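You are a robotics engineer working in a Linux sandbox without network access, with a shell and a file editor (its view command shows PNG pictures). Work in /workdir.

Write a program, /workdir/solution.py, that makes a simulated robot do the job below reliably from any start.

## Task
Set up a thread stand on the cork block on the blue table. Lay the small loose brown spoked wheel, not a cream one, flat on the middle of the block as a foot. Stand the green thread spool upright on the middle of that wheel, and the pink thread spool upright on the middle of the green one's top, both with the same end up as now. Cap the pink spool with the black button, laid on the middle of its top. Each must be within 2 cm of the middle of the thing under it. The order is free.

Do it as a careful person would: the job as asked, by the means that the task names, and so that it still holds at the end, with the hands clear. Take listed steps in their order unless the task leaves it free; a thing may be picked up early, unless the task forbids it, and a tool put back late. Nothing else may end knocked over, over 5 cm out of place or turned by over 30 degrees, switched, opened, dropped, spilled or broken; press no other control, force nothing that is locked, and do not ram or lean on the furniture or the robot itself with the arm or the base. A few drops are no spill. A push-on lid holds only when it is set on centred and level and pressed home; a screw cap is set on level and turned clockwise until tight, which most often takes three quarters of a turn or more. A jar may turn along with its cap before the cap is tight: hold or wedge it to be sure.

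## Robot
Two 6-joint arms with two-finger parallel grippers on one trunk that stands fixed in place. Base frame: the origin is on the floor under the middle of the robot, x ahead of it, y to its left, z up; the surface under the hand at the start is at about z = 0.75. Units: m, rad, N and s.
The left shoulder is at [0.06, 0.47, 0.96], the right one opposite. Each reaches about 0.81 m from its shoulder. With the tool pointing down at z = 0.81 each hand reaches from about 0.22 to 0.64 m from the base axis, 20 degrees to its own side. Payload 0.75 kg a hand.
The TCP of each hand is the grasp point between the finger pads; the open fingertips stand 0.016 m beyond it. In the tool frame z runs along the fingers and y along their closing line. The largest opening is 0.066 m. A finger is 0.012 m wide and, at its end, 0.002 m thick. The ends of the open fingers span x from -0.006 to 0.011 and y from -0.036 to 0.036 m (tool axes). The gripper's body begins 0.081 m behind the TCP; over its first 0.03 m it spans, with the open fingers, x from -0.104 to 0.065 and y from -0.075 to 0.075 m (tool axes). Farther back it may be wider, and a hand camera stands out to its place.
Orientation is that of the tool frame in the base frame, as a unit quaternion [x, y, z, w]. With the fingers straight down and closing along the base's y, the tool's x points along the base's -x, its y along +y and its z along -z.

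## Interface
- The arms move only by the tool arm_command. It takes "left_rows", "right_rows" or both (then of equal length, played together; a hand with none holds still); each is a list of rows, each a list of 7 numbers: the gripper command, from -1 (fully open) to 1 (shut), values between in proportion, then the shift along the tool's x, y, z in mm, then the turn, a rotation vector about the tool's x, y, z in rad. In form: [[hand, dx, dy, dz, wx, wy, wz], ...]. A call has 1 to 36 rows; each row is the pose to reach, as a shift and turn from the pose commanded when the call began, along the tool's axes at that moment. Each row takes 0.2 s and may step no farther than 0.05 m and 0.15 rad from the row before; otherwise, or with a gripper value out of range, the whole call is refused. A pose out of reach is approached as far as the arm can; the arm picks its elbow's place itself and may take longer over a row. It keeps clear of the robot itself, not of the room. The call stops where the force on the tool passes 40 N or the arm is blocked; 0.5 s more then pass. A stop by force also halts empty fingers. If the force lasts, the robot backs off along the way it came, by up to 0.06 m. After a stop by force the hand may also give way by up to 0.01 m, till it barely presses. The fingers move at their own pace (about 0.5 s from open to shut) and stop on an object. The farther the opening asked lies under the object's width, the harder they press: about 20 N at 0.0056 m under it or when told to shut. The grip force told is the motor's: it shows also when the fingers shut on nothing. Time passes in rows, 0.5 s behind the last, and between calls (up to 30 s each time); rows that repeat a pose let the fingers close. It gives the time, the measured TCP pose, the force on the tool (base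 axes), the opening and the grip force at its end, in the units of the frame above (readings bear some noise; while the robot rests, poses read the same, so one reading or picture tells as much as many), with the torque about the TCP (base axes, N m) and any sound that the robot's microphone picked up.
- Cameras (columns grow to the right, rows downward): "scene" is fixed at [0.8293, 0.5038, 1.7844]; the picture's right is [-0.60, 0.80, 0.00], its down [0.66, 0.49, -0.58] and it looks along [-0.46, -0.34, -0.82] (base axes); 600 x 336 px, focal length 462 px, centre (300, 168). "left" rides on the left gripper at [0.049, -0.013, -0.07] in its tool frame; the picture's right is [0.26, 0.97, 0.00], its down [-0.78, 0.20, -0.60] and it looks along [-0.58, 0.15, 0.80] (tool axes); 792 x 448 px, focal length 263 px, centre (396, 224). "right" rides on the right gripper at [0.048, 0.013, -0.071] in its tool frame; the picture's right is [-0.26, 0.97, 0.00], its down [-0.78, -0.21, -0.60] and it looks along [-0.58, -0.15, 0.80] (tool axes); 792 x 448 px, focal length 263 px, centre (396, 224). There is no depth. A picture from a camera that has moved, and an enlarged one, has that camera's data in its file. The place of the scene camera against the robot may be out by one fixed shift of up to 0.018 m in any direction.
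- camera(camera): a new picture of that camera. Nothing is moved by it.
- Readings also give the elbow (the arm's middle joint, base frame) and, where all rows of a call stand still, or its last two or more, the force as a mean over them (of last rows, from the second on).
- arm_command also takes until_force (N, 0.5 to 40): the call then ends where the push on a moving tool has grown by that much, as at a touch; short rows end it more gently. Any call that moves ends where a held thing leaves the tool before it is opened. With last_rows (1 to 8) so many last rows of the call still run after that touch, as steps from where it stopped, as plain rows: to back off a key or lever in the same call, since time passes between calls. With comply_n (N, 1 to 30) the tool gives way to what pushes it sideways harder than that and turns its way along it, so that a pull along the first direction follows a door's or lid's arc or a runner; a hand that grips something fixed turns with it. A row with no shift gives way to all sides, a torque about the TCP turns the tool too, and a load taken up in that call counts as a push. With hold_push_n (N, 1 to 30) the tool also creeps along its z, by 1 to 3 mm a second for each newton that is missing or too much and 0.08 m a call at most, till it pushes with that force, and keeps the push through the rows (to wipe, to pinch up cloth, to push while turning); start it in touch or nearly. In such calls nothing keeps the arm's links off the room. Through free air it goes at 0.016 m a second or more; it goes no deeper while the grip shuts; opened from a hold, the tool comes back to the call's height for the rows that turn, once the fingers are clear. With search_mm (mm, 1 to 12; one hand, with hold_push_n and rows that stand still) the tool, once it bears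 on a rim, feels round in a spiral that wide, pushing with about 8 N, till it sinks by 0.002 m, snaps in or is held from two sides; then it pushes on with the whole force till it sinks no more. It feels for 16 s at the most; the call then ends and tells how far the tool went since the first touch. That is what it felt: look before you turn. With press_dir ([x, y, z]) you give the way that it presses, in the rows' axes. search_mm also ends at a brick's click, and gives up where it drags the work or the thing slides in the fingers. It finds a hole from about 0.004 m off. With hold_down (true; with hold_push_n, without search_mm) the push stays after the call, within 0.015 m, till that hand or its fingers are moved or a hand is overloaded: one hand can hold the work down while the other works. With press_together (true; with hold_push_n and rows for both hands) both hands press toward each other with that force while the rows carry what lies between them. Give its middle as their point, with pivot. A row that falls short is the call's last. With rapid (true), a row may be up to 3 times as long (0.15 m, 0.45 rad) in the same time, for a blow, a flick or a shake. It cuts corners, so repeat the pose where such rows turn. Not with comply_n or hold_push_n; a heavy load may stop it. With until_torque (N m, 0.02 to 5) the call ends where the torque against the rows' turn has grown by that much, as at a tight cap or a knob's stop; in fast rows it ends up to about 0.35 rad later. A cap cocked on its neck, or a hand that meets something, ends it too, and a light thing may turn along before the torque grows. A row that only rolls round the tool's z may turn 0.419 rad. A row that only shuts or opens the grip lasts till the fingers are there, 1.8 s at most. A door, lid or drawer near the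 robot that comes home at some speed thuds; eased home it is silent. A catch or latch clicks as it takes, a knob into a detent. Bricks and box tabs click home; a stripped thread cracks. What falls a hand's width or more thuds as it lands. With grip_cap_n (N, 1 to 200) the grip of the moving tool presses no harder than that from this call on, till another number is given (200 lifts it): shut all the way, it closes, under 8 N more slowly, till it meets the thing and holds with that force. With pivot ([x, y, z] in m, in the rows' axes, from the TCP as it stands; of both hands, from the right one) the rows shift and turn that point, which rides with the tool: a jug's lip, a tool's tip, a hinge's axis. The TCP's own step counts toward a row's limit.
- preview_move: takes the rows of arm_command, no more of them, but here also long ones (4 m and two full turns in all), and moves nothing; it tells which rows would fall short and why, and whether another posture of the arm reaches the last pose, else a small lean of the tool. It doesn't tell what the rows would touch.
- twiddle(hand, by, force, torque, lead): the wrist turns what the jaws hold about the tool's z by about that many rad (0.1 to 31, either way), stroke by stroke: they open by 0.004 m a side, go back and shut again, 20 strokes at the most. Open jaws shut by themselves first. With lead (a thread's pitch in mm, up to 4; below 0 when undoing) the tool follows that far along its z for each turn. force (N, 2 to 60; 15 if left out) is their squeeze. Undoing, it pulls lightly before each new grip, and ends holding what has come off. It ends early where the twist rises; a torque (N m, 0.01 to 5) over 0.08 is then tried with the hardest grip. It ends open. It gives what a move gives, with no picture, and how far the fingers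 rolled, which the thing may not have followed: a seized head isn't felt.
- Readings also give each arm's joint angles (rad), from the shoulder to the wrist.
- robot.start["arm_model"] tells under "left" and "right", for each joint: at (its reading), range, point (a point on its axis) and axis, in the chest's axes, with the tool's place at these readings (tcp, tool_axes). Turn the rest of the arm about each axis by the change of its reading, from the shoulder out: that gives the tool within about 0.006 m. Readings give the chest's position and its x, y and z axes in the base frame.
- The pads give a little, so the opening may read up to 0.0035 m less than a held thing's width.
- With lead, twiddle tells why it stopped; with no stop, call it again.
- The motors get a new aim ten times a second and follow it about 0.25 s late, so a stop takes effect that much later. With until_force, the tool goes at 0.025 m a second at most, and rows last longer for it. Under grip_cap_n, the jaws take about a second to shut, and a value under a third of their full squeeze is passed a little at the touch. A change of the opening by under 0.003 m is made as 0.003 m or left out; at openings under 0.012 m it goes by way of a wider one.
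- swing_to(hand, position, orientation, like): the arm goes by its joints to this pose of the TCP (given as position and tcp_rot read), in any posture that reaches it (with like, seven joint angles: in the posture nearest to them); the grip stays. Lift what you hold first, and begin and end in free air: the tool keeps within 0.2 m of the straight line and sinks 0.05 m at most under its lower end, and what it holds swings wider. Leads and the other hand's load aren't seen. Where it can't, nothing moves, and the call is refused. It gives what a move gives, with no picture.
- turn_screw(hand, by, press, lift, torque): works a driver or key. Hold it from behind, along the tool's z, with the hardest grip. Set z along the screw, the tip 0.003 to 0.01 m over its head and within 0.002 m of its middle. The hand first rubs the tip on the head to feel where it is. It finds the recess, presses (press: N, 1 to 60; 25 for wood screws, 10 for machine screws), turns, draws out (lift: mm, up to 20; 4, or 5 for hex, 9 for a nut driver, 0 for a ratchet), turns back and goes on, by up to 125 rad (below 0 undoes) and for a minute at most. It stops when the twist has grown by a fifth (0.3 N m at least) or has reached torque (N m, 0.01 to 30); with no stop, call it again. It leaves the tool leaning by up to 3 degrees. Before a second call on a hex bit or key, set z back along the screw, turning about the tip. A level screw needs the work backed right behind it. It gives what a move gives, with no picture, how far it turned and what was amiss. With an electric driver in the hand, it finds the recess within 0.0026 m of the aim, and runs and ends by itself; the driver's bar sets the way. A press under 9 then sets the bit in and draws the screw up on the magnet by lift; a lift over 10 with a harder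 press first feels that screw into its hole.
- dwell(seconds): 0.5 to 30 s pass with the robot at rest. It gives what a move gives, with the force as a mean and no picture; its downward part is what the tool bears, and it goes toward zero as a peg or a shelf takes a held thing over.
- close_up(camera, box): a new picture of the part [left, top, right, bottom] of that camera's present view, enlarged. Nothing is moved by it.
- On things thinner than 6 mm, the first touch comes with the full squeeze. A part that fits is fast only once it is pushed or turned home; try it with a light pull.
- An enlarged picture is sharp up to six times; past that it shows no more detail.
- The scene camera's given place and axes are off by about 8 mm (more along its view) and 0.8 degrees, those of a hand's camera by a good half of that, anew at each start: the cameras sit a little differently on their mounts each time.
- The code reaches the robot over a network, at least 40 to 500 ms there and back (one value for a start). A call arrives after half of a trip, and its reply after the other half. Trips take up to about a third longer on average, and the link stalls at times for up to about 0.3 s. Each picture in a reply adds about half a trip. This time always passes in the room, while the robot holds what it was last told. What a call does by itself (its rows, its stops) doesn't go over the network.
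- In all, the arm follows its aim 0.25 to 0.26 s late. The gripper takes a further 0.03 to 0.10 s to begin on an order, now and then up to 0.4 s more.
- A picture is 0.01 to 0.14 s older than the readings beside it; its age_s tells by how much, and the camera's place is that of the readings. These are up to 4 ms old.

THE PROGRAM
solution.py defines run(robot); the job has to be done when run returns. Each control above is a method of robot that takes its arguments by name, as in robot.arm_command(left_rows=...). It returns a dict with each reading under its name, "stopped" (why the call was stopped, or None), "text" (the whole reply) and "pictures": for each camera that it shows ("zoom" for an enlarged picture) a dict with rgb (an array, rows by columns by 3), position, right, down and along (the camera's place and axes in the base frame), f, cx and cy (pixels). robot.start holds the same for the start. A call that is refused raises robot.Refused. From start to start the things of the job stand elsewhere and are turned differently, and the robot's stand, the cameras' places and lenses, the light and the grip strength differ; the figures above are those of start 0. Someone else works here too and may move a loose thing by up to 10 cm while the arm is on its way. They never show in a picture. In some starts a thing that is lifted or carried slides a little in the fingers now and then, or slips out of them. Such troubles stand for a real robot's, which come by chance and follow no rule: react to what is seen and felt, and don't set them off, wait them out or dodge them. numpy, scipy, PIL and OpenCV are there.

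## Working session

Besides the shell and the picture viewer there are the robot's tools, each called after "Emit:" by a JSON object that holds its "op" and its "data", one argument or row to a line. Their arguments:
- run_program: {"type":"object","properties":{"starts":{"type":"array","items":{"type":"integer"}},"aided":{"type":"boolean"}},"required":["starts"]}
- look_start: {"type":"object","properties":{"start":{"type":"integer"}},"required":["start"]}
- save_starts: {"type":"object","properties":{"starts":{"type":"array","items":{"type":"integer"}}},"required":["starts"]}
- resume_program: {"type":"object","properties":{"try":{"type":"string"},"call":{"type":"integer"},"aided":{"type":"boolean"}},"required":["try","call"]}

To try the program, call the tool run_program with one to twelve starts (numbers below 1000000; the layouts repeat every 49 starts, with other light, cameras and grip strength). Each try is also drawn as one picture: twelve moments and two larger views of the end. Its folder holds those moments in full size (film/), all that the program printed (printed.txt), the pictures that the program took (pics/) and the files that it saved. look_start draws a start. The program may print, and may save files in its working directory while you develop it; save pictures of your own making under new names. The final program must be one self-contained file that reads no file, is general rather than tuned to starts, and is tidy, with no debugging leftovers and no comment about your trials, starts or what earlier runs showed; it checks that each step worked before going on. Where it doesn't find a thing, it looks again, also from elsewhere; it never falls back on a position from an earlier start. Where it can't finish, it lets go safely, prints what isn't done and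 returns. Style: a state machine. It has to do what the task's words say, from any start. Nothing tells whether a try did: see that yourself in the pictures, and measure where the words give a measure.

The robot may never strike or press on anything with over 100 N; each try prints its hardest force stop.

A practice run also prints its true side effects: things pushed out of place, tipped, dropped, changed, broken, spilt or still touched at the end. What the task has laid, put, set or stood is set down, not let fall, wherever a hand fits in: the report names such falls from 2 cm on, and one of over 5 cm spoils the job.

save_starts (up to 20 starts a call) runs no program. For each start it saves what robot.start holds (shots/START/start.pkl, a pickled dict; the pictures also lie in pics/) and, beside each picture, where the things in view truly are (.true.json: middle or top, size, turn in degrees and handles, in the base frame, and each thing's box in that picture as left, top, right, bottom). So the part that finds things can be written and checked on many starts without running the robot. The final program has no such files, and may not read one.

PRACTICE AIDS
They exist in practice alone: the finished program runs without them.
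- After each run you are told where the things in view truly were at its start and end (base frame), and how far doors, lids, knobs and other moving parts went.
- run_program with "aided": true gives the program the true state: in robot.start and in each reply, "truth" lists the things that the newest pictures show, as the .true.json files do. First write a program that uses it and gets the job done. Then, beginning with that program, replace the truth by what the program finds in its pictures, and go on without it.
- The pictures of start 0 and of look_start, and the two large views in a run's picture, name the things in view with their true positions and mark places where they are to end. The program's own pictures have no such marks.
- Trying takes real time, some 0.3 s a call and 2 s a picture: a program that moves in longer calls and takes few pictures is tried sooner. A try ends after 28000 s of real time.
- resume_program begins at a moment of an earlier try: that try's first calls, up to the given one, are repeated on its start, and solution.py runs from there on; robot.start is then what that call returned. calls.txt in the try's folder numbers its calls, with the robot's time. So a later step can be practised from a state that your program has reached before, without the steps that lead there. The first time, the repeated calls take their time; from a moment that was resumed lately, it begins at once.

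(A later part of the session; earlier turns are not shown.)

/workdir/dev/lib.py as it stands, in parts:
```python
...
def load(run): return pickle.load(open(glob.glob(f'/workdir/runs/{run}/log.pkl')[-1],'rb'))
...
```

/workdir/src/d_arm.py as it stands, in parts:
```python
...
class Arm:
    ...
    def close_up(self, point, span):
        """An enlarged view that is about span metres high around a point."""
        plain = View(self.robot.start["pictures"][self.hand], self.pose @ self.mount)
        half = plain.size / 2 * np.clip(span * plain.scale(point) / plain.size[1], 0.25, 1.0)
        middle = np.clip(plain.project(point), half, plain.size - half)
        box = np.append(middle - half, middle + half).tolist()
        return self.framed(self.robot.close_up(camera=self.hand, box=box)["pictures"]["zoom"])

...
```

```bash
cd /workdir; cat src/f_task.py
```

```text
# ----------------------------------------------------------------------------- the job

class State(Enum):
    PREPARE = auto()
    CHOOSE = auto()
    FIND = auto()
    INSPECT = auto()
    SIGHT = auto()
    APPROACH = auto()
    ENCLOSE = auto()
    GRIP = auto()
    CARRY = auto()
    SET_DOWN = auto()
    RELEASE = auto()
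    RECOVER = auto()
    FINISH = auto()
    ENDED = auto()


MOST_TROUBLES = 20
MOST_SEARCHES = 3
MOST_STEPS = 400


class Builder:
    """The state machine. Each state is a method that returns the next state.

    One thing's move is SIGHT, APPROACH, ENCLOSE, GRIP, CARRY, SET_DOWN, RELEASE and INSPECT.
    A check that fails in any state leads through RECOVER back to CHOOSE.
    """

    def __init__(self, robot):
        self.robot = robot
        self.arms = [Arm(robot, "left"), Arm(robot, "right")]
        self.layout = Layout()
        self.planner = Planner(self.arms, self.layout)
        self.scene_pose = camera_pose(robot.start["pictures"]["scene"])
        self.disturbed = False  # the stand may have changed since it was inspected
        self.thing = None       # the thing to find or to move next
        self.sighted = None     # the thing that the working hand is looking at
        self.job = None
        self.way_back = None    # the job that puts the held thing back
        self.track = None
        self.held = None        # the held thing's pose in the tool frame
        self.troubles = 0

    @property
    def arm(self):
        return self.planner.arm

    def run(self):
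        state, steps = State.PREPARE, 0
        while state is not State.ENDED:
            steps += 1
            if steps > MOST_STEPS and self.held is None:
                state = State.FINISH
            try:
                state = getattr(self, state.name.lower())()
            except (Trouble, self.robot.Refused) as trouble:
                print(f"{state.name}: {trouble}")
                self.troubles += 1
                if state in (State.APPROACH, State.ENCLOSE, State.GRIP, State.SET_DOWN):
                    self.planner.failed.append(self.job)
                if state is State.FINISH:
                    break
                state = State.RECOVER if self.troubles < MOST_TROUBLES else State.FINISH
        self.report()

    def report(self):
        parts = self.layout.things[1:]
        undone = [thing.name for thing in parts if not thing.in_place]
        if undone:
            print("Not done. Not in place:", ", ".join(undone))
        elif self.disturbed:
            print("Everything was set down, but the last look at the stand failed.")
        else:
            print("The thread stand is built. Off the middle:",
                  ", ".join(f"{thing.name} {thing.offset / MM:.1f} mm" for thing in parts))

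    # ---- moving and looking

    def use(self, arm):
        """Work with this arm from now on; the other one goes out of the way."""
        for other in self.arms:
            if other is not arm and not other.parked:
                other.rise_to(CEILING)
                other.park()
                self.sighted = None
        self.planner.arm = arm

    def look_at(self, point, choice=0, height=CEILING):
        """A view of a point from one of several sides, by the arm at work if that can."""
        for arm in sorted(self.arms, key=lambda arm: arm is not self.arm):
            poses = lookouts(arm, point, obstacles_for(arm, self.layout.poses()), height)
            if poses:
                self.use(arm)
                self.sighted, arm.grip = None, -1.0
                arm.rise_to(CEILING)
                arm.move(poses[choice % len(poses)])
                return arm.view()
        raise Trouble(f"neither hand can look at {np.round(point, 2)}")

    def scene_view(self):
        """The scene camera's picture with the arms parked, put together from enlarged ones."""
        self.use(self.arm)
        self.sighted = None
        self.arm.rise_to(CEILING)
        self.arm.park()
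        height, width = np.array(self.robot.start["pictures"]["scene"]["rgb"].shape[:2]) / 3
        boxes = [[[i * width, j * height, (i + 1) * width, (j + 1) * height] for i in range(3)]
                 for j in range(3)]
        tiles = [[self.robot.close_up(camera="scene", box=box)["pictures"]["zoom"] for box in row]
                 for row in boxes]
        rgb = np.vstack([np.hstack([tile["rgb"] for tile in row]) for row in tiles])
        self.planner.table = View({**tiles[0][0], "rgb": rgb}, self.scene_pose)
        return self.planner.table

    def near_view(self, kind, pose):
        """The hand's view of a thing, with what the hand holds blanked out."""
        arm = self.arm
        view = arm.view() if kind is BLOCK else arm.close_up(kind.middle(pose), 75 * MM)
        if self.held is not None:
            load = arm.pose @ self.held
            view.cover(load.apply(self.thing.kind.hull), 1 * MM * view.scale(load.p))
        return view

    def spot_thing(self, view, kind, near, reach):
        """Find a thing in a hand's view and measure it in an enlarged one."""
        seen = locate(view, kind, near, reach)
        seen = seen and fit(self.near_view(kind, seen.pose), kind, seen.pose, reach=2 * MM)
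        return seen if seen and seen.quality > 0.55 else None

    def follow(self, kind, **slack):
        """Look at the tracked thing again, unless the hand hides it. It has to be still there."""
        guess = self.track.pose
        view = self.near_view(kind, guess)
        if not in_sight(view, kind, guess):
            return
        seen = fit_around(view, kind, guess, **slack)
        shift = np.linalg.norm(seen.pose.p - guess.p)
        if shift > 24 * MM or seen.quality < np.interp(shift, [5 * MM, 10 * MM], [0.45, 0.65]):
            raise Trouble(f"the {kind.name} is no longer where it was")
        self.track.update(seen)

    def grip_goal(self):
        return grip_pose(self.thing.kind, self.track.pose.p, self.job.take)

    def holding(self):
        width = 2 * self.thing.kind.radius
        return self.arm.grip > 0.9 and width - 8 * MM < self.arm.opening < width + 3 * MM

    def check_hold(self):
        """Make sure that the thing is still in the fingers, and see how it sits there."""
        arm, kind = self.arm, self.thing.kind
        if not self.holding():
            raise Trouble(f"the {kind.name} is not in the fingers")
        guess = arm.pose @ self.held
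        view = arm.close_up(kind.middle(guess), 75 * MM)
        seen = fit(view, kind, guess, height_slack=0.7 * MM, tilt_slack=0.01, reach=0.8 * MM)
        if seen.quality < 0.75:
            slid = fit_around(view, kind, guess, height_slack=4 * MM,
                              tilt_slack=0.02 if kind.thin else 0.15)
            seen = slid if slid.quality > seen.quality + 0.15 else seen
        if seen.quality > 0.55:
            self.held = arm.pose.inverse() @ seen.pose

    def over(self, point, gap):
        """The tool's pose that holds the thing upright, a gap above a point."""
        axes = turn_onto((self.job.leave @ self.held.R)[:, 2], UP) @ self.job.leave
        return Pose(point + gap * UP - axes @ self.held.p, axes)

    def beside(self, point, gap):
        """Like over, but as far ahead as it takes for the camera to see past the held thing."""
        tool = self.over(point, gap)
        ahead = -unit(tool.R[:, 0] * [1, 1, 0])
        sight = point + gap * UP - (tool @ self.arm.mount).p
        slant = (sight @ ahead - self.thing.kind.radius) / -sight[2]
        shift = max(0.0, self.thing.kind.radius + 18 * MM - gap * slant) * ahead
        poses = (tool.shifted(share * shift) for share in (1.0, 0.7, 0.4))
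        return next((pose for pose in poses if self.arm.chain.stretch(pose) < 0.57), tool)

    def measure_block(self, choice):
        """Look at the block, and bring all that is known into line with that look."""
        layout, block = self.layout, self.layout.block
        for _ in range(3):
            view = self.look_at(block.top, choice)
            seen = locate(view, BLOCK, block.pose.p, 0.13)
            if seen is None:
                block.lose()
                raise Trouble("the cork block is not where it was")
            seen = replace(seen, pose=self.arm.straighten(view, seen))
            shift = seen.pose.p - block.pose.p
            scene_error = block.seen_by is None and np.linalg.norm(shift) < 45 * MM
            for thing in layout.known:
                along = thing.rests_on or scene_error and thing.seen_by is None
                thing.pose = thing.pose.shifted(shift if along else shift * UP)
            if scene_error:
                self.planner.table.pose = self.scene_pose = self.scene_pose.shifted(shift)
            block.pose, block.seen_by, layout.floor = seen.pose, self.arm, seen.pose.p[2]
            if np.linalg.norm(shift) < 45 * MM:
                break
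        return view

    def stand_top(self, view):
        """The highest thing that a view shows at its own height in the stand, and its pose."""
        layout = self.layout
        for thing in reversed(layout.things[1:]):
            if thing.below.stacked and (thing.pose is None or thing.rests_on):
                base = np.append(layout.block.top[:2], layout.stand_height(thing))
                seen = self.spot_thing(view, thing.kind, base, 34 * MM)
                if seen and abs(seen.pose.p[2] - base[2]) < 11 * MM and seen.pose.tilt < 0.2:
                    return thing, view.slide(thing.kind, seen.pose, base[2])
        return layout.block, layout.block.pose

    # ---- the states

    def prepare(self):
        """Take both arms out of the scene camera's way and map the table."""
        for arm in self.arms:
            arm.rise_to(1.0)
            arm.park()
        self.layout.take_stock(self.scene_view())
        return State.CHOOSE

    def choose(self):
        """Decide what comes next: a look at something, or a grip."""
        layout = self.layout
        if self.disturbed and layout.block.pose is not None:
            return State.INSPECT
        if layout.level == len(STAND):
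            return State.FINISH
        for thing in layout.things:
            if thing.pose is None and (thing is layout.things[layout.level] or not thing.searches):
                self.thing = thing
                return State.FIND if thing.searches < MOST_SEARCHES else State.FINISH
        self.thing, self.job = self.planner.next_job()
        if self.job:
            self.use(self.job.arm)
            if self.job.onto and layout.block.seen_by is not self.arm:
                return State.INSPECT
        if self.sighted is not self.thing:
            return State.SIGHT
        if self.job is None:
            raise Trouble(f"neither hand can take the {self.thing.name}")
        return State.APPROACH

    def find(self):
        """Look for a missing thing: where it was lost, with the scene camera, and all around."""
        layout, thing = self.layout, self.thing

        def views():
            for choice in range(2 * (thing.lost_at is not None)):
                point = np.append(thing.lost_at[:2], layout.floor)
                yield self.look_at(point, choice + self.troubles, CEILING + 40 * MM), self.arm
            yield self.scene_view(), None
            y = (WORK_MIDDLE if layout.block.pose is None else layout.block.top)[1]
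            for across, ahead in product((0.15, -0.15), (0.24, 0.38, 0.52)):
                point = np.array([ahead, np.clip(y + across, -0.28, 0.36), layout.floor])
                self.use(self.arms[int(point[1] < 0)])
                yield self.look_at(point, self.troubles, CEILING + 40 * MM), self.arm

        for view, arm in views():
            layout.take_stock(view, arm)
            if thing.pose is not None:
                return State.CHOOSE
        thing.searches, thing.misses = thing.searches + 1, []
        raise Trouble(f"the {thing.name} is nowhere to be seen")

    def inspect(self):
        """Look at the stand: how much of it is there, and how well is it centred?"""
        layout = self.layout
        expected = max(i for i, thing in enumerate(layout.things) if thing.stacked)
        for choice in (0, 1 + self.troubles):
            view = self.measure_block(choice)
            top, pose = self.stand_top(view)
            level = layout.things.index(top)
            if level >= expected:
                break
        for thing in layout.things[level + 1:]:
            if thing.stacked:
                thing.lose()
        for thing in reversed(layout.things[1:level + 1]):
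            if thing is not top:
                guess = thing.pose or Pose(np.append(pose.p[:2], layout.stand_height(thing)))
                seen = fit(view, thing.kind, guess, height_slack=2 * MM, tilt_slack=0.02)
                clear = seen.quality > 0.55 and not thing.kind.thin
                pose = view.slide(thing.kind, seen.pose, guess.p[2]) if clear else guess
            thing.pose, thing.rests_on, thing.seen_by = pose, thing.below, self.arm
            view.cover(pose.apply(thing.kind.hull), 2)
        layout.take_stock(view, self.arm)
        self.disturbed = False
        return State.CHOOSE

    def sight(self):
        """Look closely at the thing to be moved, and at its neighbours."""
        layout, thing = self.layout, self.thing
        expected = thing.pose.p
        view = self.look_at(expected, thing.misses_at(expected))
        seen = self.spot_thing(view, thing.kind, expected, 0.14)
        if seen is None:
            thing.misses.append(expected)
            thing.lose()
            raise Trouble(f"the {thing.name} is not where it was")
        if flat_distance(seen.pose.p, expected) > 35 * MM:
            layout.settle(thing, seen.pose, view, self.arm)
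            return State.CHOOSE
        self.track = Track(self.arm, self.arm.straighten(view, seen), 5 * MM)
        layout.settle(thing, self.track.pose, view, self.arm)
        for other in layout.known[1:]:
            near = flat_distance(other.pose.p, expected) < 0.13
            if other is not thing and other.rests_on is None and near:
                seen = locate(view, other.kind, other.pose.p, 35 * MM)
                if seen:
                    layout.settle(other, seen.pose, view, self.arm)
        view.cover(self.track.pose.apply(thing.kind.hull))
        self.planner.closely, self.sighted = {thing: view}, thing
        return State.CHOOSE

    def approach(self):
        """Open the fingers over the thing and come down along them, looking on the way."""
        arm, kind = self.arm, self.thing.kind
        self.sighted, self.planner.closely = None, {}
        arm.move(hovering(self.grip_goal()))
        arm.set_opening(jaw_for(kind))
        for back, pace in ((60 * MM, FAST), ((14 if kind.thin else 28) * MM, STEADY)):
            arm.move(backed_off(self.grip_goal(), back), pace)
            self.follow(kind, height_slack=8 * MM)
        return State.ENCLOSE

    def enclose(self):
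        """Bring the fingers around the thing. Beside a thin one they go down to the surface."""
        arm, kind, axes = self.arm, self.thing.kind, self.job.take
        press, aligned = -2.5 * MM * UP * kind.thin, False
        for _ in range(6):
            if kind.thin and not aligned:
                arm.move(backed_off(self.grip_goal(), 4 * MM), SLOW)
                self.follow(kind, height_slack=8 * MM)
            goal = self.grip_goal().shifted(press)
            arm.move(goal, SLOW, touch=kind.thin)
            self.follow(kind, height_slack=8 * MM)
            error = arm.pose.p - self.grip_goal().p
            ahead, across = abs(error @ unit(axes[:, 0] * [1, 1, 0])), abs(error @ axes[:, 1])
            aligned = ahead < 2 * MM and across < 4 * MM
            touching = arm.pose.p[2] > goal.p[2] + 1.5 * MM
            high = error[2] - (3 if not kind.thin else 1.2 if touching else 0.5) * MM
            if aligned and high < 0:
                break
            if kind.thin:
                press = np.clip(press - error * [0.7, 0.7, high > 0], -7 * MM, 7 * MM)
        if ahead > 4 * MM or across > 6 * MM or high > 1.5 * MM:
            raise Trouble(f"the fingers do not get around the {kind.name}")
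        return State.GRIP

    def grip(self):
        """Close the fingers, lift the thing a little and make sure that it comes along."""
        arm, job, thing = self.arm, self.job, self.thing
        self.held = arm.pose.inverse() @ self.track.pose
        steady = thing.rests_on in (None, self.layout.block)
        self.way_back = job if not steady else replace(
            job, leave=job.take, onto=thing.rests_on, spot=self.track.pose.p)
        self.disturbed |= thing.rests_on is not None
        thing.pose = thing.rests_on = None
        arm.set_opening(0.0)
        self.check_hold()
        arm.rise(20 * MM, STEADY)
        self.check_hold()
        return State.CARRY

    def carry(self):
        """Lift the thing until it and the hand clear all that is on the way, and take it over."""
        arm, job = self.arm, self.job
        target = job.onto.top if job.spot is None else job.spot
        shape = np.vstack([hand_points(arm.opening), self.held.apply(self.thing.kind.hull[::4])])
        obstacles = obstacles_for(arm, self.layout.poses())
        base = (arm.pose @ self.held).p[2]
        for height in max(target[2] + 24 * MM, TABLE_Z + 45 * MM) + np.arange(0, 100, 5) * MM:
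            start = arm.pose.shifted(max(height - base, 0) * UP)
            end = (self.over if job.spot is not None else self.beside)(target, height - target[2])
            swing = arm.chain.heading(end) - arm.chain.heading(start)
            swept = [between(start, end, s, swing).apply(shape) for s in np.linspace(0, 1, 25)]
            if clearance(np.vstack(swept), obstacles) > 14 * MM:
                break
        arm.rise(height - base)
        arm.move(end)
        self.check_hold()
        return State.SET_DOWN

    def set_down(self):
        """Lower the thing onto the middle of its support by sight, or onto a spot by touch."""
        arm, job, kind = self.arm, self.job, self.thing.kind
        if job.spot is not None:
            for gap in (20 * MM, 9 * MM):
                arm.move(self.over(job.spot, gap), STEADY)
            if not arm.feel_down(40 * MM):
                raise Trouble("nothing is felt under the hand")
            return State.RELEASE
        support = job.onto.kind
        self.track = Track(arm, job.onto.pose, 6 * MM)

        def top():
            return support.top(self.track.pose)

        self.follow(support, height_slack=6 * MM, tilt_slack=0.03)
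        for gap in (17 * MM, 9 * MM, 4.5 * MM):
            arm.move(self.over(top(), gap), STEADY if gap > 15 * MM else SLOW)
            self.check_hold()
            self.follow(support, height_slack=4 * MM, tilt_slack=0.03)
        rest = 1.2 * MM if kind.thin else 0.0
        for _ in range(3):
            arm.move(self.over(top(), rest), SLOW, touch=True)
            if (arm.pose @ self.held).p[2] - top()[2] < rest + 1.2 * MM:
                break
        return State.RELEASE

    def release(self):
        """Open the fingers and draw them back along their own line."""
        arm, thing, onto = self.arm, self.thing, self.job.onto
        pose = (arm.pose @ self.held).levelled()
        height = onto.top[2] if onto else self.layout.floor
        thing.pose = pose.shifted((height - pose.p[2]) * UP)
        thing.rests_on, thing.seen_by = onto, arm
        self.held = None
        self.disturbed |= onto is not None
        arm.set_opening(2 * thing.kind.radius + (12 if thing.kind.thin else 20) * MM)
        arm.move(backed_off(arm.pose, 45 * MM), STEADY)
        return State.CHOOSE

    def recover(self):
        """Put back what is still in the hand; then draw back and see how things stand."""
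        arm = self.arm
        if self.held is not None:
            if self.holding() and self.job is not self.way_back:
                self.job = self.way_back
                return State.CARRY
            self.let_go()
        arm.set_opening(max(arm.opening, 45 * MM))
        arm.rise_to(CEILING)
        self.disturbed, self.sighted = True, None
        return State.CHOOSE

    def let_go(self):
        """Give up the held thing: if it is still in the fingers, it is set down right here."""
        if self.holding():
            self.arm.feel_down(self.arm.pose.p[2] - TABLE_Z)
        self.thing.lost_at = (self.arm.pose @ self.held).p
        self.held, self.disturbed = None, True
        self.arm.set_opening(45 * MM)

    def finish(self):
        """Leave the hands empty and clear of the table."""
        if self.held is not None:
            self.let_go()
        self.arm.rise_to(CEILING)
        self.arm.park()
        return State.ENDED


def run(robot):
    Builder(robot).run()
```

```bash
cd /workdir; ls runs/018_start47/pics | grep png | sed -n 1,200p | tr '\n' ' '; cat src/d_arm.py
```

```text
000_left.png 000_right.png 000_scene.png 007_zoom.png 008_zoom.png 009_zoom.png 010_zoom.png 011_zoom.png 012_zoom.png 013_zoom.png 014_zoom.png 015_zoom.png 018_left.png 020_left.png 021_zoom.png 027_zoom.png 030_zoom.png 032_zoom.png 035_zoom.png 037_zoom.png 039_zoom.png 043_zoom.png 044_left.png 047_zoom.png 048_left.png 051_zoom.png 052_left.png 054_zoom.png 056_left.png 064_left.png 065_zoom.png 067_left.png 068_zoom.png 073_zoom.png 076_zoom.png 078_zoom.png 081_zoom.png 083_zoom.png 087_zoom.png 088_zoom.png 090_zoom.png 091_zoom.png 093_zoom.png 095_zoom.png 097_zoom.png 098_zoom.png 106_left.png 107_zoom.png 113_right.png 114_zoom.png 116_right.png 117_zoom.png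 122_zoom.png 124_zoom.png 127_zoom.png 129_zoom.png 131_zoom.png 135_zoom.png 136_zoom.png 138_zoom.png 139_zoom.png 141_zoom.png 142_zoom.png 144_zoom.png 145_zoom.png 152_right.png 153_zoom.png 156_right.png 157_zoom.png 161_zoom.png 164_zoom.png 168_right.png 169_zoom.png 172_right.png 173_zoom.png 175_right.png 176_zoom.png 184_right.png 185_zoom.png 188_right.png 189_zoom.png 193_zoom.png 195_zoom.png 198_zoom.png 200_zoom.png 202_zoom.png 204_zoom.png 206_zoom.png 210_zoom.png 211_zoom.png 213_zoom.png 214_zoom.png 216_zoom.png 217_zoom.png 219_zoom.png 220_zoom.png 226_right.png 227_zoom.png 

# ----------------------------------------------------------------------------- the arms

class Trouble(Exception):
    """A step did not work out; the state machine recovers and tries again."""


JOINTS = [0, 1, 3, 4, 5, 6]
FAST, STEADY, SLOW = 22 * MM, 9 * MM, 4 * MM
LONGEST_STRETCH = 0.588


def facing(heading, lean=0.0):
    """Tool axes: closing line level, fingers leaning from straight down toward the heading."""
    return turn(heading * UP) @ turn([0, -lean, 0]) @ np.diag([-1.0, 1.0, -1.0])


def lean_of(axes):
    return float(np.arcsin(-axes[2, 0]))


def between(a, b, share, swing=0.0):
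    """A pose part of the way from a to b. swing is the turn about the vertical on the whole way."""
    rest = turn_of(a.R.T @ turn(-swing * UP) @ b.R)
    return Pose(a.p + share * (b.p - a.p), turn(share * swing * UP) @ a.R @ turn(share * rest))


class Chain:
    """The kinematics of one arm."""

    def __init__(self, start, hand):
        model = start["arm_model"][hand]
        chest = Pose(np.array(start["chest position"]), np.array(start["chest axes"]).T)
        self.zero = np.array(model["at"])[JOINTS]
        self.limits = np.array(model["range"])[JOINTS].T
        self.points = chest.apply(np.array(model["point"])[JOINTS])
        self.axes = unit(np.array(model["axis"])[JOINTS] @ chest.R.T)
        axes = Rotation.from_matrix(np.array(model["tool_axes"]).T).as_matrix()
        self.tool = chest @ Pose(np.array(model["tcp"]), axes)
        self.shoulder = self.points[1]
        self.wrist = self.tool.inverse().apply(self.points[4])

    def forward(self, joints):
        """The tool's pose and the Jacobian."""
        link, axes, points = Pose(np.zeros(3)), [], []
        turns = turn(self.axes * (joints - self.zero)[:, None])
        for axis, point, rotation in zip(self.axes, self.points, turns):
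            axes.append(link.R @ axis)
            points.append(link.apply(point))
            link = link @ Pose(point - rotation @ point, rotation)
        tool = link @ self.tool
        return tool, np.hstack([np.cross(axes, tool.p - np.array(points)), axes]).T

    def seed(self, goal):
        """Joint angles of the usual elbow-up posture, turned to face the goal."""
        joints = np.array([0.0, 0.6, 1.0, 0.0, 1.3, 0.0])
        bearing = self.bearing(goal.apply(self.wrist))
        joints[0] = bearing * np.sign(self.axes[0, 2])
        joints[5] = (self.heading(goal) - bearing) * np.sign(self.axes[5, 2])
        return joints

    def bearing(self, point):
        return azimuth(point - self.shoulder)

    def heading(self, tool):
        """The tool's heading, counted within half a turn of the arm's own direction."""
        bearing = self.bearing(tool.apply(self.wrist))
        return bearing + wrapped(azimuth(tool.R[:, 1]) - np.pi / 2 - bearing)

    def stretch(self, tool):
        """How far the wrist is from the shoulder with the tool at this pose."""
        return float(np.linalg.norm(tool.apply(self.wrist) - self.shoulder))

    def reaches(self, tool):
        """Whether the arm takes this pose with its wrist bent and no joint near its end."""
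        if self.stretch(tool) > LONGEST_STRETCH:
            return False
        joints = self.solve(tool, self.seed(tool), 0.06)
        return joints is not None and joints[4] > 0.25 and abs(joints[3]) < 1.3

    def solve(self, goal, joints, margin=0.0):
        """The joint angles near these that reach the goal, or None."""
        for _ in range(30):
            tool, jacobian = self.forward(joints)
            error = np.append(goal.p - tool.p, turn_of(goal.R @ tool.R.T))
            if np.abs(error).max() < 1e-5:
                room = np.minimum(joints - self.limits[0], self.limits[1] - joints)
                return joints if room.min() >= margin else None
            step = np.linalg.solve(jacobian.T @ jacobian + 1e-6 * np.eye(6), jacobian.T @ error)
            joints = joints + step * min(1.0, 0.4 / np.abs(step).max())
        return None


class Friction:
    """How far each joint's command must lead it: a sag plus or minus a dead band.

    Both are learnt on the way, and both grow at the shoulder as the hand reaches out.
    """

    def __init__(self):
        self.band = np.array([[0, 2.5], [-12, 18], [0, 6], [0, 2], [-1, 4], [0, 3]]) * 1e-3
        self.size = np.array([1.5, 4, 3.5, 3, 3.5, 3]) * 1e-3
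        self.doubt = self.size[:, None, None] ** 2 * np.eye(2)

    def lead(self, sense, reach):
        lead = self.band[:, 0] + sense * self.band[:, 1]
        lead[1] += (reach - 0.46) * (0.024 * sense[1] - 0.056)
        return lead

    def forget(self, share):
        self.doubt += share * self.size[:, None, None] ** 2 * np.diag([1.0, 0.5])

    def learn(self, sense, shortfall, noise):
        for j in np.flatnonzero(sense):
            row = np.array([1.0, sense[j]])
            gain = self.doubt[j] @ row / (row @ self.doubt[j] @ row + (noise * self.size[j]) ** 2)
            self.band[j] += gain * shortfall[j]
            self.doubt[j] -= np.outer(gain, row @ self.doubt[j])
        self.band[:, 1] = np.maximum(self.band[:, 1], 1e-3)


class Arm:
    """One arm with its hand and camera.

    The readings miss the hand's true direction by some degrees. skew is the estimate of
    that error; pose and all goals include it.
    """

    def __init__(self, robot, hand):
        self.robot, self.hand = robot, hand
        self.chain = Chain(robot.start, hand)
        self.friction = Friction()
        self.read(robot.start)
        self.command = self.reading
        self.grip = -1.0
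        self.parked = False
        self.skew = np.eye(3)
        self.skew_doubt = 0.06 ** 2 * np.eye(3)
        self.mount = self.reading.inverse() @ camera_pose(robot.start["pictures"][hand])
        self.calibrated = False
        self.calibrate(robot.start["pictures"][hand])

    @property
    def pose(self):
        return Pose(self.reading.p, self.skew @ self.reading.R)

    def read(self, reply):
        axes = Rotation.from_quat(reply[f"{self.hand}_tcp_rot"]).as_matrix()
        self.reading = Pose(np.array(reply[f"{self.hand}_position"]), axes)
        self.opening = reply[f"{self.hand}_opening"]
        joints = np.array(reply[f"{self.hand}_joint angles"])[JOINTS]
        refined = self.chain.solve(self.reading, joints)
        self.joints = joints if refined is None else refined

    def play(self, poses):
        """Command these poses one after the other, with more between them where need be."""
        dense, last = [], self.command
        for pose in poses:
            size = max(np.linalg.norm(pose.p - last.p) / 0.045,
                       np.linalg.norm(turn_of(pose.R @ last.R.T)) / 0.14)
            count = int(size) + 1
            dense += [between(last, pose, (i + 1) / count) for i in range(count)]
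            last = pose
        for part in np.array_split(np.array(dense), (len(dense) + 35) // 36):
            steps = [self.command.inverse() @ pose for pose in part]
            rows = [[self.grip, *(s.p / MM).tolist(), *turn_of(s.R).tolist()] for s in steps]
            reply = self.robot.arm_command(**{f"{self.hand}_rows": rows})
            self.read(reply)
            self.command = part[-1]
            if reply["stopped"]:
                self.command = self.reading
                self.friction.forget(4.0)
                raise Trouble(f"the {self.hand} arm was stopped: {reply['stopped']}")

    def path(self, goal, pace):
        """Joint angles along the straight way to a goal, slow at both ends, and its length."""
        start, goal = self.reading, Pose(goal.p, self.skew.T @ goal.R)
        swing = self.chain.heading(goal) - self.chain.heading(start)
        length = max(np.linalg.norm(goal.p - start.p), 0.2 * abs(swing),
                     0.2 * np.linalg.norm(turn_of(goal.R @ start.R.T)))
        for _ in range(2):
            count = int(1.4 * length / pace) + 2
            path = [self.joints]
            for share in np.sin(np.pi / 2 * np.arange(1, count + 1) / count) ** 2:
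                path.append(self.chain.solve(between(start, goal, share, swing), path[-1], 0.015))
                if path[-1] is None:
                    raise Trouble(f"the {self.hand} arm cannot reach {np.round(goal.p, 3)}")
            length = max(length, 0.2 * np.ptp(path, axis=0).max())
        return np.array(path), length

    def aim(self, joints, sense):
        """The command that brings the joints to these angles as they turn in this sense."""
        tool = self.chain.forward(joints)[0]
        reach = flat_distance(tool.apply(self.chain.wrist / 2), self.chain.shoulder)
        return self.chain.forward(joints + self.friction.lead(sense, reach))[0]

    def move(self, goal, pace=FAST, touch=False):
        """Go straight to a goal, leading each joint by its friction, and slacken there."""
        path, length = self.path(goal, pace)
        self.parked = False
        senses = np.sign(np.diff(path, axis=0)) * (np.ptp(path, axis=0) > 8e-4)
        aims = [self.aim(path[0], 0.7 * senses[0]), *map(self.aim, path[1:], senses)]
        self.play([*aims, aims[-1], aims[-1], self.aim(path[-1], 0 * senses[0])])
        self.friction.forget(0.03 + 3 * length)
        self.skew_doubt += (0.1 * length) ** 2 * np.eye(3)
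        if not touch:
            self.friction.learn(senses[-1], path[-1] - self.joints, 0.4 + 6 * length)

    def feel_down(self, depth):
        """Lower the hand in small steps until it lags. True if that happened within depth."""
        start = self.pose
        for sunk in np.arange(4 * MM, depth, 4 * MM):
            self.move(start.shifted(-sunk * UP), SLOW, touch=True)
            if self.pose.p[2] - (start.p[2] - sunk) > 5 * MM:
                return True
        return False

    def rise(self, lift, pace=FAST):
        """Lift the hand, drawing it in as much as its reach demands."""
        if lift > 3 * MM:
            inward = unit((self.chain.shoulder - self.pose.p) * [1, 1, 0])
            limit = max(LONGEST_STRETCH, self.chain.stretch(self.pose))
            goals = [self.pose.shifted(lift * (UP + share * inward))
                     for share in np.arange(0, 1.5, 0.1)]
            self.move(next((g for g in goals if self.chain.stretch(g) <= limit), goals[-1]), pace)

    def rise_to(self, height):
        """Lift the fingertips to at least this height."""
        self.rise(height - self.pose.apply(TIP_Z * UP)[2])

    def park(self):
        if not self.parked:
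            self.move(Pose(np.array([0.26, self.chain.shoulder[1], 1.04]), facing(0.0)))
            self.parked = True

    def set_opening(self, opening):
        self.grip = float(np.clip(1 - 2 * opening / FULL_OPENING, -1, 1))
        self.play([self.command] * 4)

    def view(self):
        picture = self.robot.camera(camera=self.hand)["pictures"][self.hand]
        self.calibrate(picture)
        return self.framed(picture)

    def close_up(self, point, span):
        """An enlarged view that is about span metres high around a point."""
        plain = View(self.robot.start["pictures"][self.hand], self.pose @ self.mount)
        half = plain.size / 2 * np.clip(span * plain.scale(point) / plain.size[1], 0.25, 1.0)
        middle = np.clip(plain.project(point), half, plain.size - half)
        box = np.append(middle - half, middle + half).tolist()
        return self.framed(self.robot.close_up(camera=self.hand, box=box)["pictures"]["zoom"])

    def framed(self, picture):
        view = View(picture, self.pose @ self.mount)
        view.cover_fingers(self.pose, self.opening)
        return view

    def calibrate(self, picture):
        """Correct the camera's place on the hand, once, by the open fingertips in its picture."""
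        if not self.calibrated and self.opening > FULL_OPENING - 2 * MM:
            tips = fit_fingertips(View(picture, self.mount), self.opening)
            if tips.quality > 0.6:
                self.mount, self.calibrated = tips.pose.inverse() @ self.mount, True

    def straighten(self, view, seen):
        """Refine the skew by a thing that rests level, correct the view, and return its pose."""
        track = Track(self, seen.pose, 50 * MM)
        track.update(seen)
        view.pose = self.pose @ self.mount
        return track.pose


class Track:
    """Where a resting thing is for one arm. A Kalman filter that also refines the arm's skew."""

    def __init__(self, arm, pose, doubt):
        self.arm, self.pose, self.seen_from = arm, pose, arm.reading.p
        self.doubt = np.diag([doubt] * 3 + [0.0] * 3) ** 2
        self.doubt[3:, 3:] = arm.skew_doubt

    def update(self, seen):
        arm = self.arm
        travel = np.linalg.norm(arm.reading.p - self.seen_from)
        self.doubt += np.diag([0.025 * travel + 0.2 * MM] * 3 + [0.1 * travel] * 3) ** 2
        rows = np.zeros((5, 6))
        rows[:3, :3] = np.eye(3)
        rows[:3, 3:] = np.cross(np.eye(3), seen.pose.p - arm.reading.p)
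        rows[3:, 3:5] = -np.eye(2)
        tilt = turn_of(turn_onto(UP, seen.pose.R[:, 2]))
        surprise = np.append(seen.pose.p - self.pose.p, tilt[:2])
        noise = seen.doubt[:5, :5] + np.diag([0.3 * MM] * 3 + [0.008] * 2) ** 2
        gain = self.doubt @ rows.T @ np.linalg.inv(rows @ self.doubt @ rows.T + noise)
        change = gain @ surprise
        self.doubt -= gain @ rows @ self.doubt
        self.pose = Pose(self.pose.p + change[:3], seen.pose.levelled().R)
        self.seen_from = arm.reading.p
        arm.skew = turn(change[3:]) @ arm.skew
        arm.skew_doubt = self.doubt[3:, 3:].copy()
```

View /workdir/runs/018_start47/pics/146_right.png

```text
The path /workdir/runs/018_start47/pics/146_right.png does not exist. Please provide a valid path.
```

```bash
cd /workdir; sed -n 110,200p runs/018_start47/calls.txt | tr '\n' ';'; echo; for f in 152_right 156_right 161_zoom 164_zoom 168_right 172_right 175_right 184_right 188_right; do python3 -c "
import json,sys
d=json.load(open('runs/018_start47/pics/$f.json'))
print('$f', {k:(v if not isinstance(v,list) else [round(x,3) for x in v]) for k,v in d.items() if k in ('position','along','clock','time')})"; done; ls runs/018_start47/film
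```

```text
110 200.9 s close_up;111 201.2 s close_up;112 203.9 s arm_command;113 204.1 s close_up;114 204.3 s close_up;115 206.8 s arm_command;116 207.0 s close_up;117 207.3 s close_up;118 209.5 s arm_command;119 209.7 s close_up;120 210.0 s close_up;121 212.2 s arm_command;122 213.9 s arm_command;123 217.0 s arm_command;124 219.1 s arm_command;125 222.1 s arm_command;126 222.2 s camera;127 222.6 s close_up;128 228.5 s arm_command;129 228.7 s camera;130 229.0 s close_up;131 234.1 s arm_command;132 235.8 s arm_command;133 239.1 s arm_command;134 239.2 s close_up;135 242.8 s arm_command;136 243.0 s close_up;137 245.6 s arm_command;138 249.3 s arm_command;139 254.5 s arm_command;140 254.7 s camera;141 255.0 s close_up;142 260.8 s arm_command;143 260.9 s camera;144 261.2 s close_up;145 264.0 s arm_command;146 264.2 s camera;147 264.5 s close_up;148 271.2 s arm_command;149 272.9 s arm_command;150 275.5 s arm_command;151 277.2 s arm_command;152 280.1 s arm_command;153 286.5 s arm_command;154 286.6 s camera;155 287.0 s close_up;156 293.5 s arm_command;157 293.6 s camera;158 294.0 s close_up;159 299.2 s arm_command;160 300.9 s arm_command;161 304.2 s arm_command;162 304.4 s close_up;163 308.0 s arm_command;164 308.2 s close_up;165 311.3 s arm_command;166 311.4 s close_up;167 314.1 s arm_command;168 314.2 s close_up;169 316.9 s arm_command;170 317.1 s close_up;171 318.9 s arm_command;172 319.1 s close_up;173 322.1 s arm_command;174 322.2 s close_up;175 325.7 s arm_command;176 332.0 s arm_command;177 332.2 s close_up;178 332.4 s close_up;179 335.1 s arm_command;180 335.3 s close_up;181 335.6 s close_up;182 338.0 s arm_command;183 338.1 s close_up;184 338.4 s close_up;185 340.9 s arm_command;186 341.0 s close_up;187 341.3 s close_up;188 343.3 s arm_command;189 345.0 s arm_command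;190 348.1 s arm_command;191 350.4 s arm_command;192 350.6 s camera;193 350.9 s close_up;194 355.7 s arm_command;195 360.3 s arm_command;
152_right {'position': [0.351, -0.04, 0.98], 'along': [0.598, 0.557, -0.577]}
156_right {'position': [0.304, -0.298, 0.977], 'along': [0.76, 0.297, -0.578]}
161_zoom {'position': [0.362, -0.325, 0.861], 'along': [0.563, 0.7, -0.44]}
164_zoom {'position': [0.369, -0.307, 0.819], 'along': [0.548, 0.691, -0.471]}
168_right {'position': [0.349, -0.043, 0.981], 'along': [0.588, 0.534, -0.608]}
172_right {'position': [0.307, -0.298, 0.98], 'along': [0.751, 0.272, -0.602]}
175_right {'position': [0.331, -0.343, 0.978], 'along': [0.788, 0.143, -0.599]}
184_right {'position': [0.358, -0.038, 0.981], 'along': [0.601, 0.533, -0.596]}
188_right {'position': [0.328, -0.345, 0.978], 'along': [0.793, 0.136, -0.594]}
00_0s.png
01_32s.png
02_50s.png
03_75s.png
04_93s.png
05_115s.png
06_137s.png
07_162s.png
08_201s.png
09_261s.png
10_311s.png
11_360s.png
```

View /workdir/runs/018_start47/pics/175_right.png

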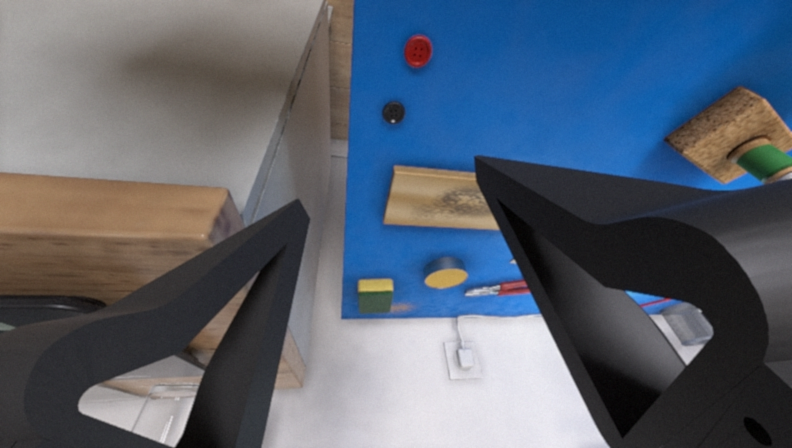

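View /workdir/runs/018_start47/film/10_311s.png

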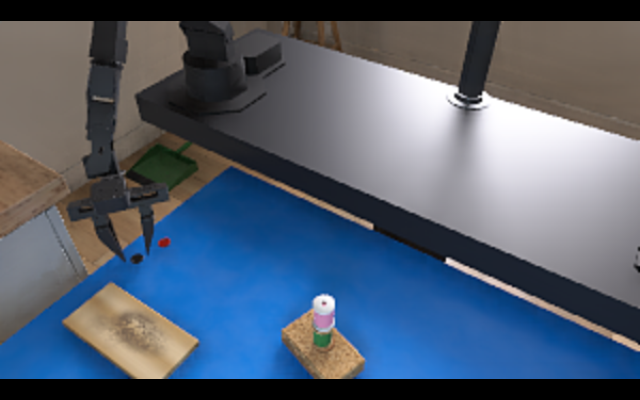

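View /workdir/runs/018_start47/pics/000_scene.png

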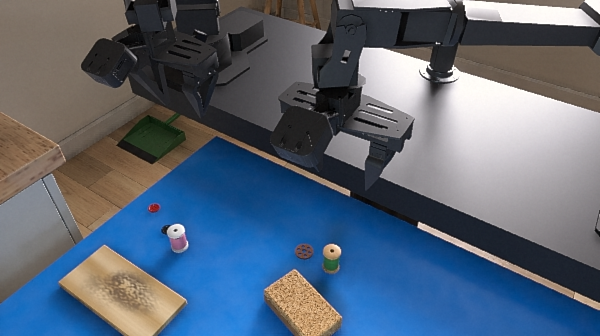

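```bash
cd /workdir; cp solution.py /workdir/dev/solution_run018.py; cat > solution.py <<'EOF'
def run(robot):
    print(robot.start["text"])
    robot.camera(camera="scene")
    robot.camera(camera="right")
    robot.close_up(camera="scene", box=[0, 60, 260, 280])
EOF
cat src/b_models.py; cat src/a_head.py | sed -n 1,60p
```

```text
# ----------------------------------------------------------------------------- the things

@dataclass(frozen=True, eq=False)
class Part:
    """A convex piece of a thing, or a hole in it, whose outline is a border of its colour."""
    points: np.ndarray
    colour: str
    hole: bool = False


@dataclass(frozen=True, eq=False)
class Kind:
    """A solid model, with its origin in the middle of its underside.

    Its footprint is a rectangle of these half sides, widened by the radius. parts run from
    the top down. patches are (colour, wanted, points), with x toward the camera for round
    things; they say which colours to expect on and around the thing.
    """
    name: str
    radius: float
    height: float
    parts: tuple = ()
    patches: tuple = ()
    half: tuple = (0.0, 0.0)

    @property
    def thin(self):
        return self.height < 10 * MM

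    @property
    def size(self):
        return self.radius + float(np.hypot(*self.half))

    @cached_property
    def hull(self):
        return np.vstack([part.points for part in self.parts])

    def middle(self, pose):
        return pose.apply(self.height / 2 * UP)

    def top(self, pose):
        return pose.apply(self.height * UP)

    def distance(self, pose, points):
        """How far points are from the thing, taken as a column that reaches down to the floor."""
        local = (points - pose.p) @ pose.R
        aside = np.linalg.norm(np.maximum(np.abs(local[..., :2]) - self.half, 0), axis=-1)
        return np.maximum(aside - self.radius, local[..., 2] - self.height)


def surround(radius, height, count=16):
    """Points just outside the outline of a cylinder that is seen from +x and above."""
    points = ring(radius, 0.0, count)
    points[:, 2] = height * np.clip(0.5 - 1.5 * points[:, 0] / radius, 0, 1)
    return points


SPOKE_PITCH = 9.7 * MM


def make_wheel():
    radius, height = 15.4 * MM, 3 * MM
    holes = [ring(3.95 * MM, height, 24)]
    holes += [ring(2.73 * MM, height, 24, centre) for centre in ring(SPOKE_PITCH, 0, 6)[:, :2]]
    parts = [Part(ring(radius, height, 96), "brown")] + [Part(h, "brown", True) for h in holes]
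    face = np.vstack([ring(13.8 * MM, height, 16), ring(5.5 * MM, height, 8)])
    patches = [("brown", True, face),
               ("hollow", True, ring(1.5 * MM, height, 4)),
               ("hollow", True, np.vstack([ring(SPOKE_PITCH, height, 25), ring(MM, height, 15)])),
               ("hollow", False, face)]
    return Kind("brown wheel", radius, height, tuple(parts), tuple(patches))


def make_spool(name, thread, flange):
    radius, height, core, neck = 14.03 * MM, 43.2 * MM, 12.62 * MM, 7.8 * MM
    foot = np.vstack([ring(radius - 1.1 * MM, 0, 96), ring(radius, 1.1 * MM, 96),
                      ring(radius, 4.05 * MM, 96)])
    parts = [Part(foot * [1, 1, -1] + height * UP, flange),
             Part(ring(3.4 * MM, height, 24), flange, True),
             Part(np.vstack([ring(core, neck, 96), ring(core, height - neck, 96)]), thread),
             Part(foot, flange)]
    front = np.vstack([ring(core, z * MM, 7, span=(-1.2, 1.2)) for z in (10, 16, 22)])
    patches = [(flange, True, np.vstack([ring(r * MM, height, 10) for r in (7, 12)])),
               (thread, True, front),
               (thread, False, surround(19 * MM, height)),
               ("hollow", True, np.vstack([ring(MM, height, 4)]))]
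    return Kind(name, radius, height, tuple(parts), tuple(patches))


def make_button():
    radius, height, bead = 10.7 * MM, 4 * MM, 1.7 * MM
    rim = np.vstack([ring(radius - bead + bead * np.cos(a), height / 2 + bead * np.sin(a), 64)
                     for a in np.linspace(-1.4, 1.4, 9)])
    patches = [("black", True, ring(9 * MM, 0.8 * height, 16)),
               ("grey", True, ring(5 * MM, 0.6 * height, 8)),
               ("black", False, surround(14.5 * MM, height))]
    return Kind("black button", radius, height, (Part(rim, "black"),), tuple(patches))


def make_block():
    half, height, bead = np.array([52.0, 28.0]) * MM, 30 * MM, 3 * MM
    ball = np.vstack([ring(bead * np.cos(a), bead * np.sin(a), 12)
                      for a in np.linspace(-1.5, 1.5, 7)])
    corners = [[i * half[0], j * half[1], z]
               for i in (-1, 1) for j in (-1, 1) for z in (bead, height - bead)]
    top = np.array([[x, y, height] for x in np.linspace(-49, 49, 7) * MM
                    for y in np.linspace(-25, 25, 4) * MM])
    x, y = half + 10 * MM
    border = [[u, s * y] for u in np.linspace(-x, x, 6) for s in (-1, 1)]
    border += [[s * x, v] for v in np.linspace(-y, y, 5)[1:-1] for s in (-1, 1)]
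    around = np.array([[u, v, z] for u, v in border for z in (0, height)])
    patches = [("tan", True, top), ("speckled", True, top), ("tan", False, around)]
    parts = (Part(np.vstack([corner + ball for corner in corners]), "cork"),)
    return Kind("cork block", bead, height, parts, tuple(patches), tuple(half))


BLOCK = make_block()
WHEEL = make_wheel()
GREEN = make_spool("green spool", "green", "tan")
PINK = make_spool("pink spool", "pink", "white")
BUTTON = make_button()
THREADS = ("green", "pink")
STAND = (BLOCK, WHEEL, GREEN, PINK, BUTTON)

DECK = Kind("robot's deck", 0.0, 0.083, half=(0.275, 0.6))
DECK_POSE = Pose(np.array([-0.1, 0.0, TABLE_Z]))

TIP_Z = 16 * MM
TIP_X = 3.8 * MM
TIP_HALF_WIDTH = 5 * MM
FULL_OPENING = 66 * MM


def finger_section(side, opening, rise):
    """Corners of a finger, rise behind its end, in the tool frame.

    In order: outer and inner corner on the camera's side, inner and outer one on the far side.
    """
    inner = opening / 2 + 0.093 * rise
    outer = opening / 2 + 1.55 * MM + 0.46 * rise
    near = TIP_X + TIP_HALF_WIDTH + 0.19 * rise
    far = TIP_X - TIP_HALF_WIDTH - 0.35 * rise
    corners = [(near, outer), (near, inner), (far, inner), (far, outer)]
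    return np.array([[x, side * y, TIP_Z - rise] for x, y in corners])


def lattice(*spans):
    """Points 12 mm or less apart in a box, given by its (low, high) in mm along each axis."""
    axes = [np.linspace(low, high, int((high - low) / 12) + 2) * MM for low, high in spans]
    return np.stack(np.meshgrid(*axes), axis=-1).reshape(-1, 3)


def hand_points(opening):
    """Points that fill the fingers, the gripper's body and its camera, in the tool frame."""
    fingers = [finger_section(side, opening, rise * MM)
               for side in (-1, 1) for rise in range(0, 91, 6)]
    return np.vstack([*fingers, lattice((-104, 65), (-75, 75), (-104, -81)),
                      lattice((30, 80), (-36, 36), (-81, -58))])
"""Build a thread stand on the cork block: wheel, green spool, pink spool, black button.

The scene camera gives a rough map. Every grip and every set-down is then steered by the
hand's own camera, which fits a solid model to the outline of the thing and relates it to
the fingertips seen in the same picture. Units are m and rad, in the base frame.
"""
from dataclasses import dataclass, field, replace
from enum import Enum, auto
from functools import cached_property
from itertools import product

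import cv2
import numpy as np
from scipy.spatial.transform import Rotation

MM = 0.001
UP = np.array([0.0, 0.0, 1.0])
TABLE_Z = 0.75


# ----------------------------------------------------------------------------- geometry

def turn(vector):
    return Rotation.from_rotvec(vector).as_matrix()


def turn_of(matrix):
    return Rotation.from_matrix(matrix).as_rotvec()


def unit(vector):
    return vector / np.maximum(np.linalg.norm(vector, axis=-1, keepdims=True), 1e-12)


def turn_onto(a, b):
    """The smallest rotation that takes the unit vector a to the unit vector b."""
    axis = np.cross(a, b)
    return turn(unit(axis) * np.arctan2(np.linalg.norm(axis), a @ b))


def azimuth(vector):
    return float(np.arctan2(vector[1], vector[0]))


def wrapped(angle):
    return (angle + np.pi) % (2 * np.pi) - np.pi


def flat_distance(a, b):
    return float(np.linalg.norm(np.asarray(a)[:2] - np.asarray(b)[:2]))


def ring(radius, z, count=48, centre=(0.0, 0.0), span=(-np.pi, np.pi)):
    angles = span[0] + (np.arange(count) + 0.5) * (span[1] - span[0]) / count
    return np.column_stack([centre[0] + radius * np.cos(angles),
                            centre[1] + radius * np.sin(angles), np.full(count, z)])


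@dataclass(frozen=True, eq=False)
class Pose:
```

Emit:
{"op": "resume_program", "data": {
  "try": "018_start47",
  "call": 150
}}

```text
start 47: the program ran to its end; ended at 276 s after 3 calls; force stops 1, the hardest at 40 N; side effects: none; picture: runs/019_start47/film.png
truly, at the start (base frame, m): spare wheel middle [0.329, -0.015, 0.751], turned -16.0 degrees; sanding block middle [0.427, 0.045, 0.765], turned -107.0 degrees; thread spool middle [0.33, 0.038, 0.771], turned 60.0 degrees; thread spool middle [0.437, -0.198, 0.771], turned 137.0 degrees; button middle [0.423, -0.242, 0.752], turned -165.0 degrees; button middle [0.4, -0.3, 0.752], turned -90.0 degrees; display base middle [0.555, -0.205, 0.756], turned -90.0 degrees; plywood sheet middle [0.625, 0.015, 0.751], turned -8.0 degrees; hub disc middle [0.666, 0.046, 0.751], turned -8.0 degrees; spoked wheel middle [0.604, 0.268, 0.751], turned 6.0 degrees; axle bar middle [0.583, 0.33, 0.751], turned -80.0 degrees; tin of beeswax middle [0.73, -0.17, 0.762], turned -90.0 degrees; spoked wheel middle [0.653, 0.268, 0.751], turned 10.0 degrees
truly, at the end (base frame, m): spare wheel middle [0.424, 0.046, 0.781], turned 9.0 degrees; sanding block middle [0.427, 0.045, 0.765], turned -107.0 degrees; thread spool middle [0.425, 0.044, 0.804], turned 69.0 degrees; thread spool middle [0.424, 0.045, 0.847], turned -171.0 degrees; button middle [0.451, -0.31, 0.752], turned -164.0 degrees; button middle [0.4, -0.3, 0.752], turned -90.0 degrees; display base middle [0.555, -0.205, 0.756], turned -90.0 degrees; kitchen sponge middle [0.825, -0.285, 0.766]; plywood sheet middle [0.625, 0.015, 0.751], turned -8.0 degrees; hub disc middle [0.586, 0.433, 0.751], turned -25.0 degrees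; side panel middle [0.635, 0.49, 0.807], turned 18.0 degrees
clock: 275.5
left_position: [0.2602, 0.471, 1.0366]
left_tcp_rot: [0.012, 1.0, -0.023, 0.009]
left_wrist_force: [-0.3, -0.8, 0.1]
left_ft_torque: [0.01, -0.02, 0.0]
left_opening: 0.066
left_finger_force: 0.2
left_joint angles: [-0.052, -0.539, 0.0, 2.149, 0.047, 1.517, -0.08]
left_elbow: [-0.0429, 0.4649, 1.248]
right_position: [0.4371, -0.348, 0.8329]
right_tcp_rot: [-0.539, 0.794, 0.147, 0.24]
right_wrist_force: [6.1, 1.0, -2.4]
right_ft_torque: [-0.5, -0.24, -0.01]
right_opening: 0.0349
right_finger_force: 0.0
right_joint angles: [0.072, 0.284, 0.0, 2.161, 0.944, 0.627, -1.888]
right_elbow: [0.2011, -0.4603, 1.2309]
right joints allow a turn about the tool's z of: [4.887, -1.047]
chest position: [-0.0, 0.0002, 0.96]
chest axes: [[1.0, 0.0, 0.0], [0.0, 1.0, -0.0001], [0.0, 0.0001, 1.0]]
stops so far: 1, the hardest at 40 N
stopped in row 10 (right hand): the force on the tool passed its limit at 40 N (the readings are from after the stop); the commanded pose is now the measured one
```

```bash
cd /workdir; cp dev/solution_run018.py solution.py; ls runs/019_start47/pics
```

```text
182_scene.json
182_scene.png
183_right.json
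183_right.png
184_zoom.json
184_zoom.png
```

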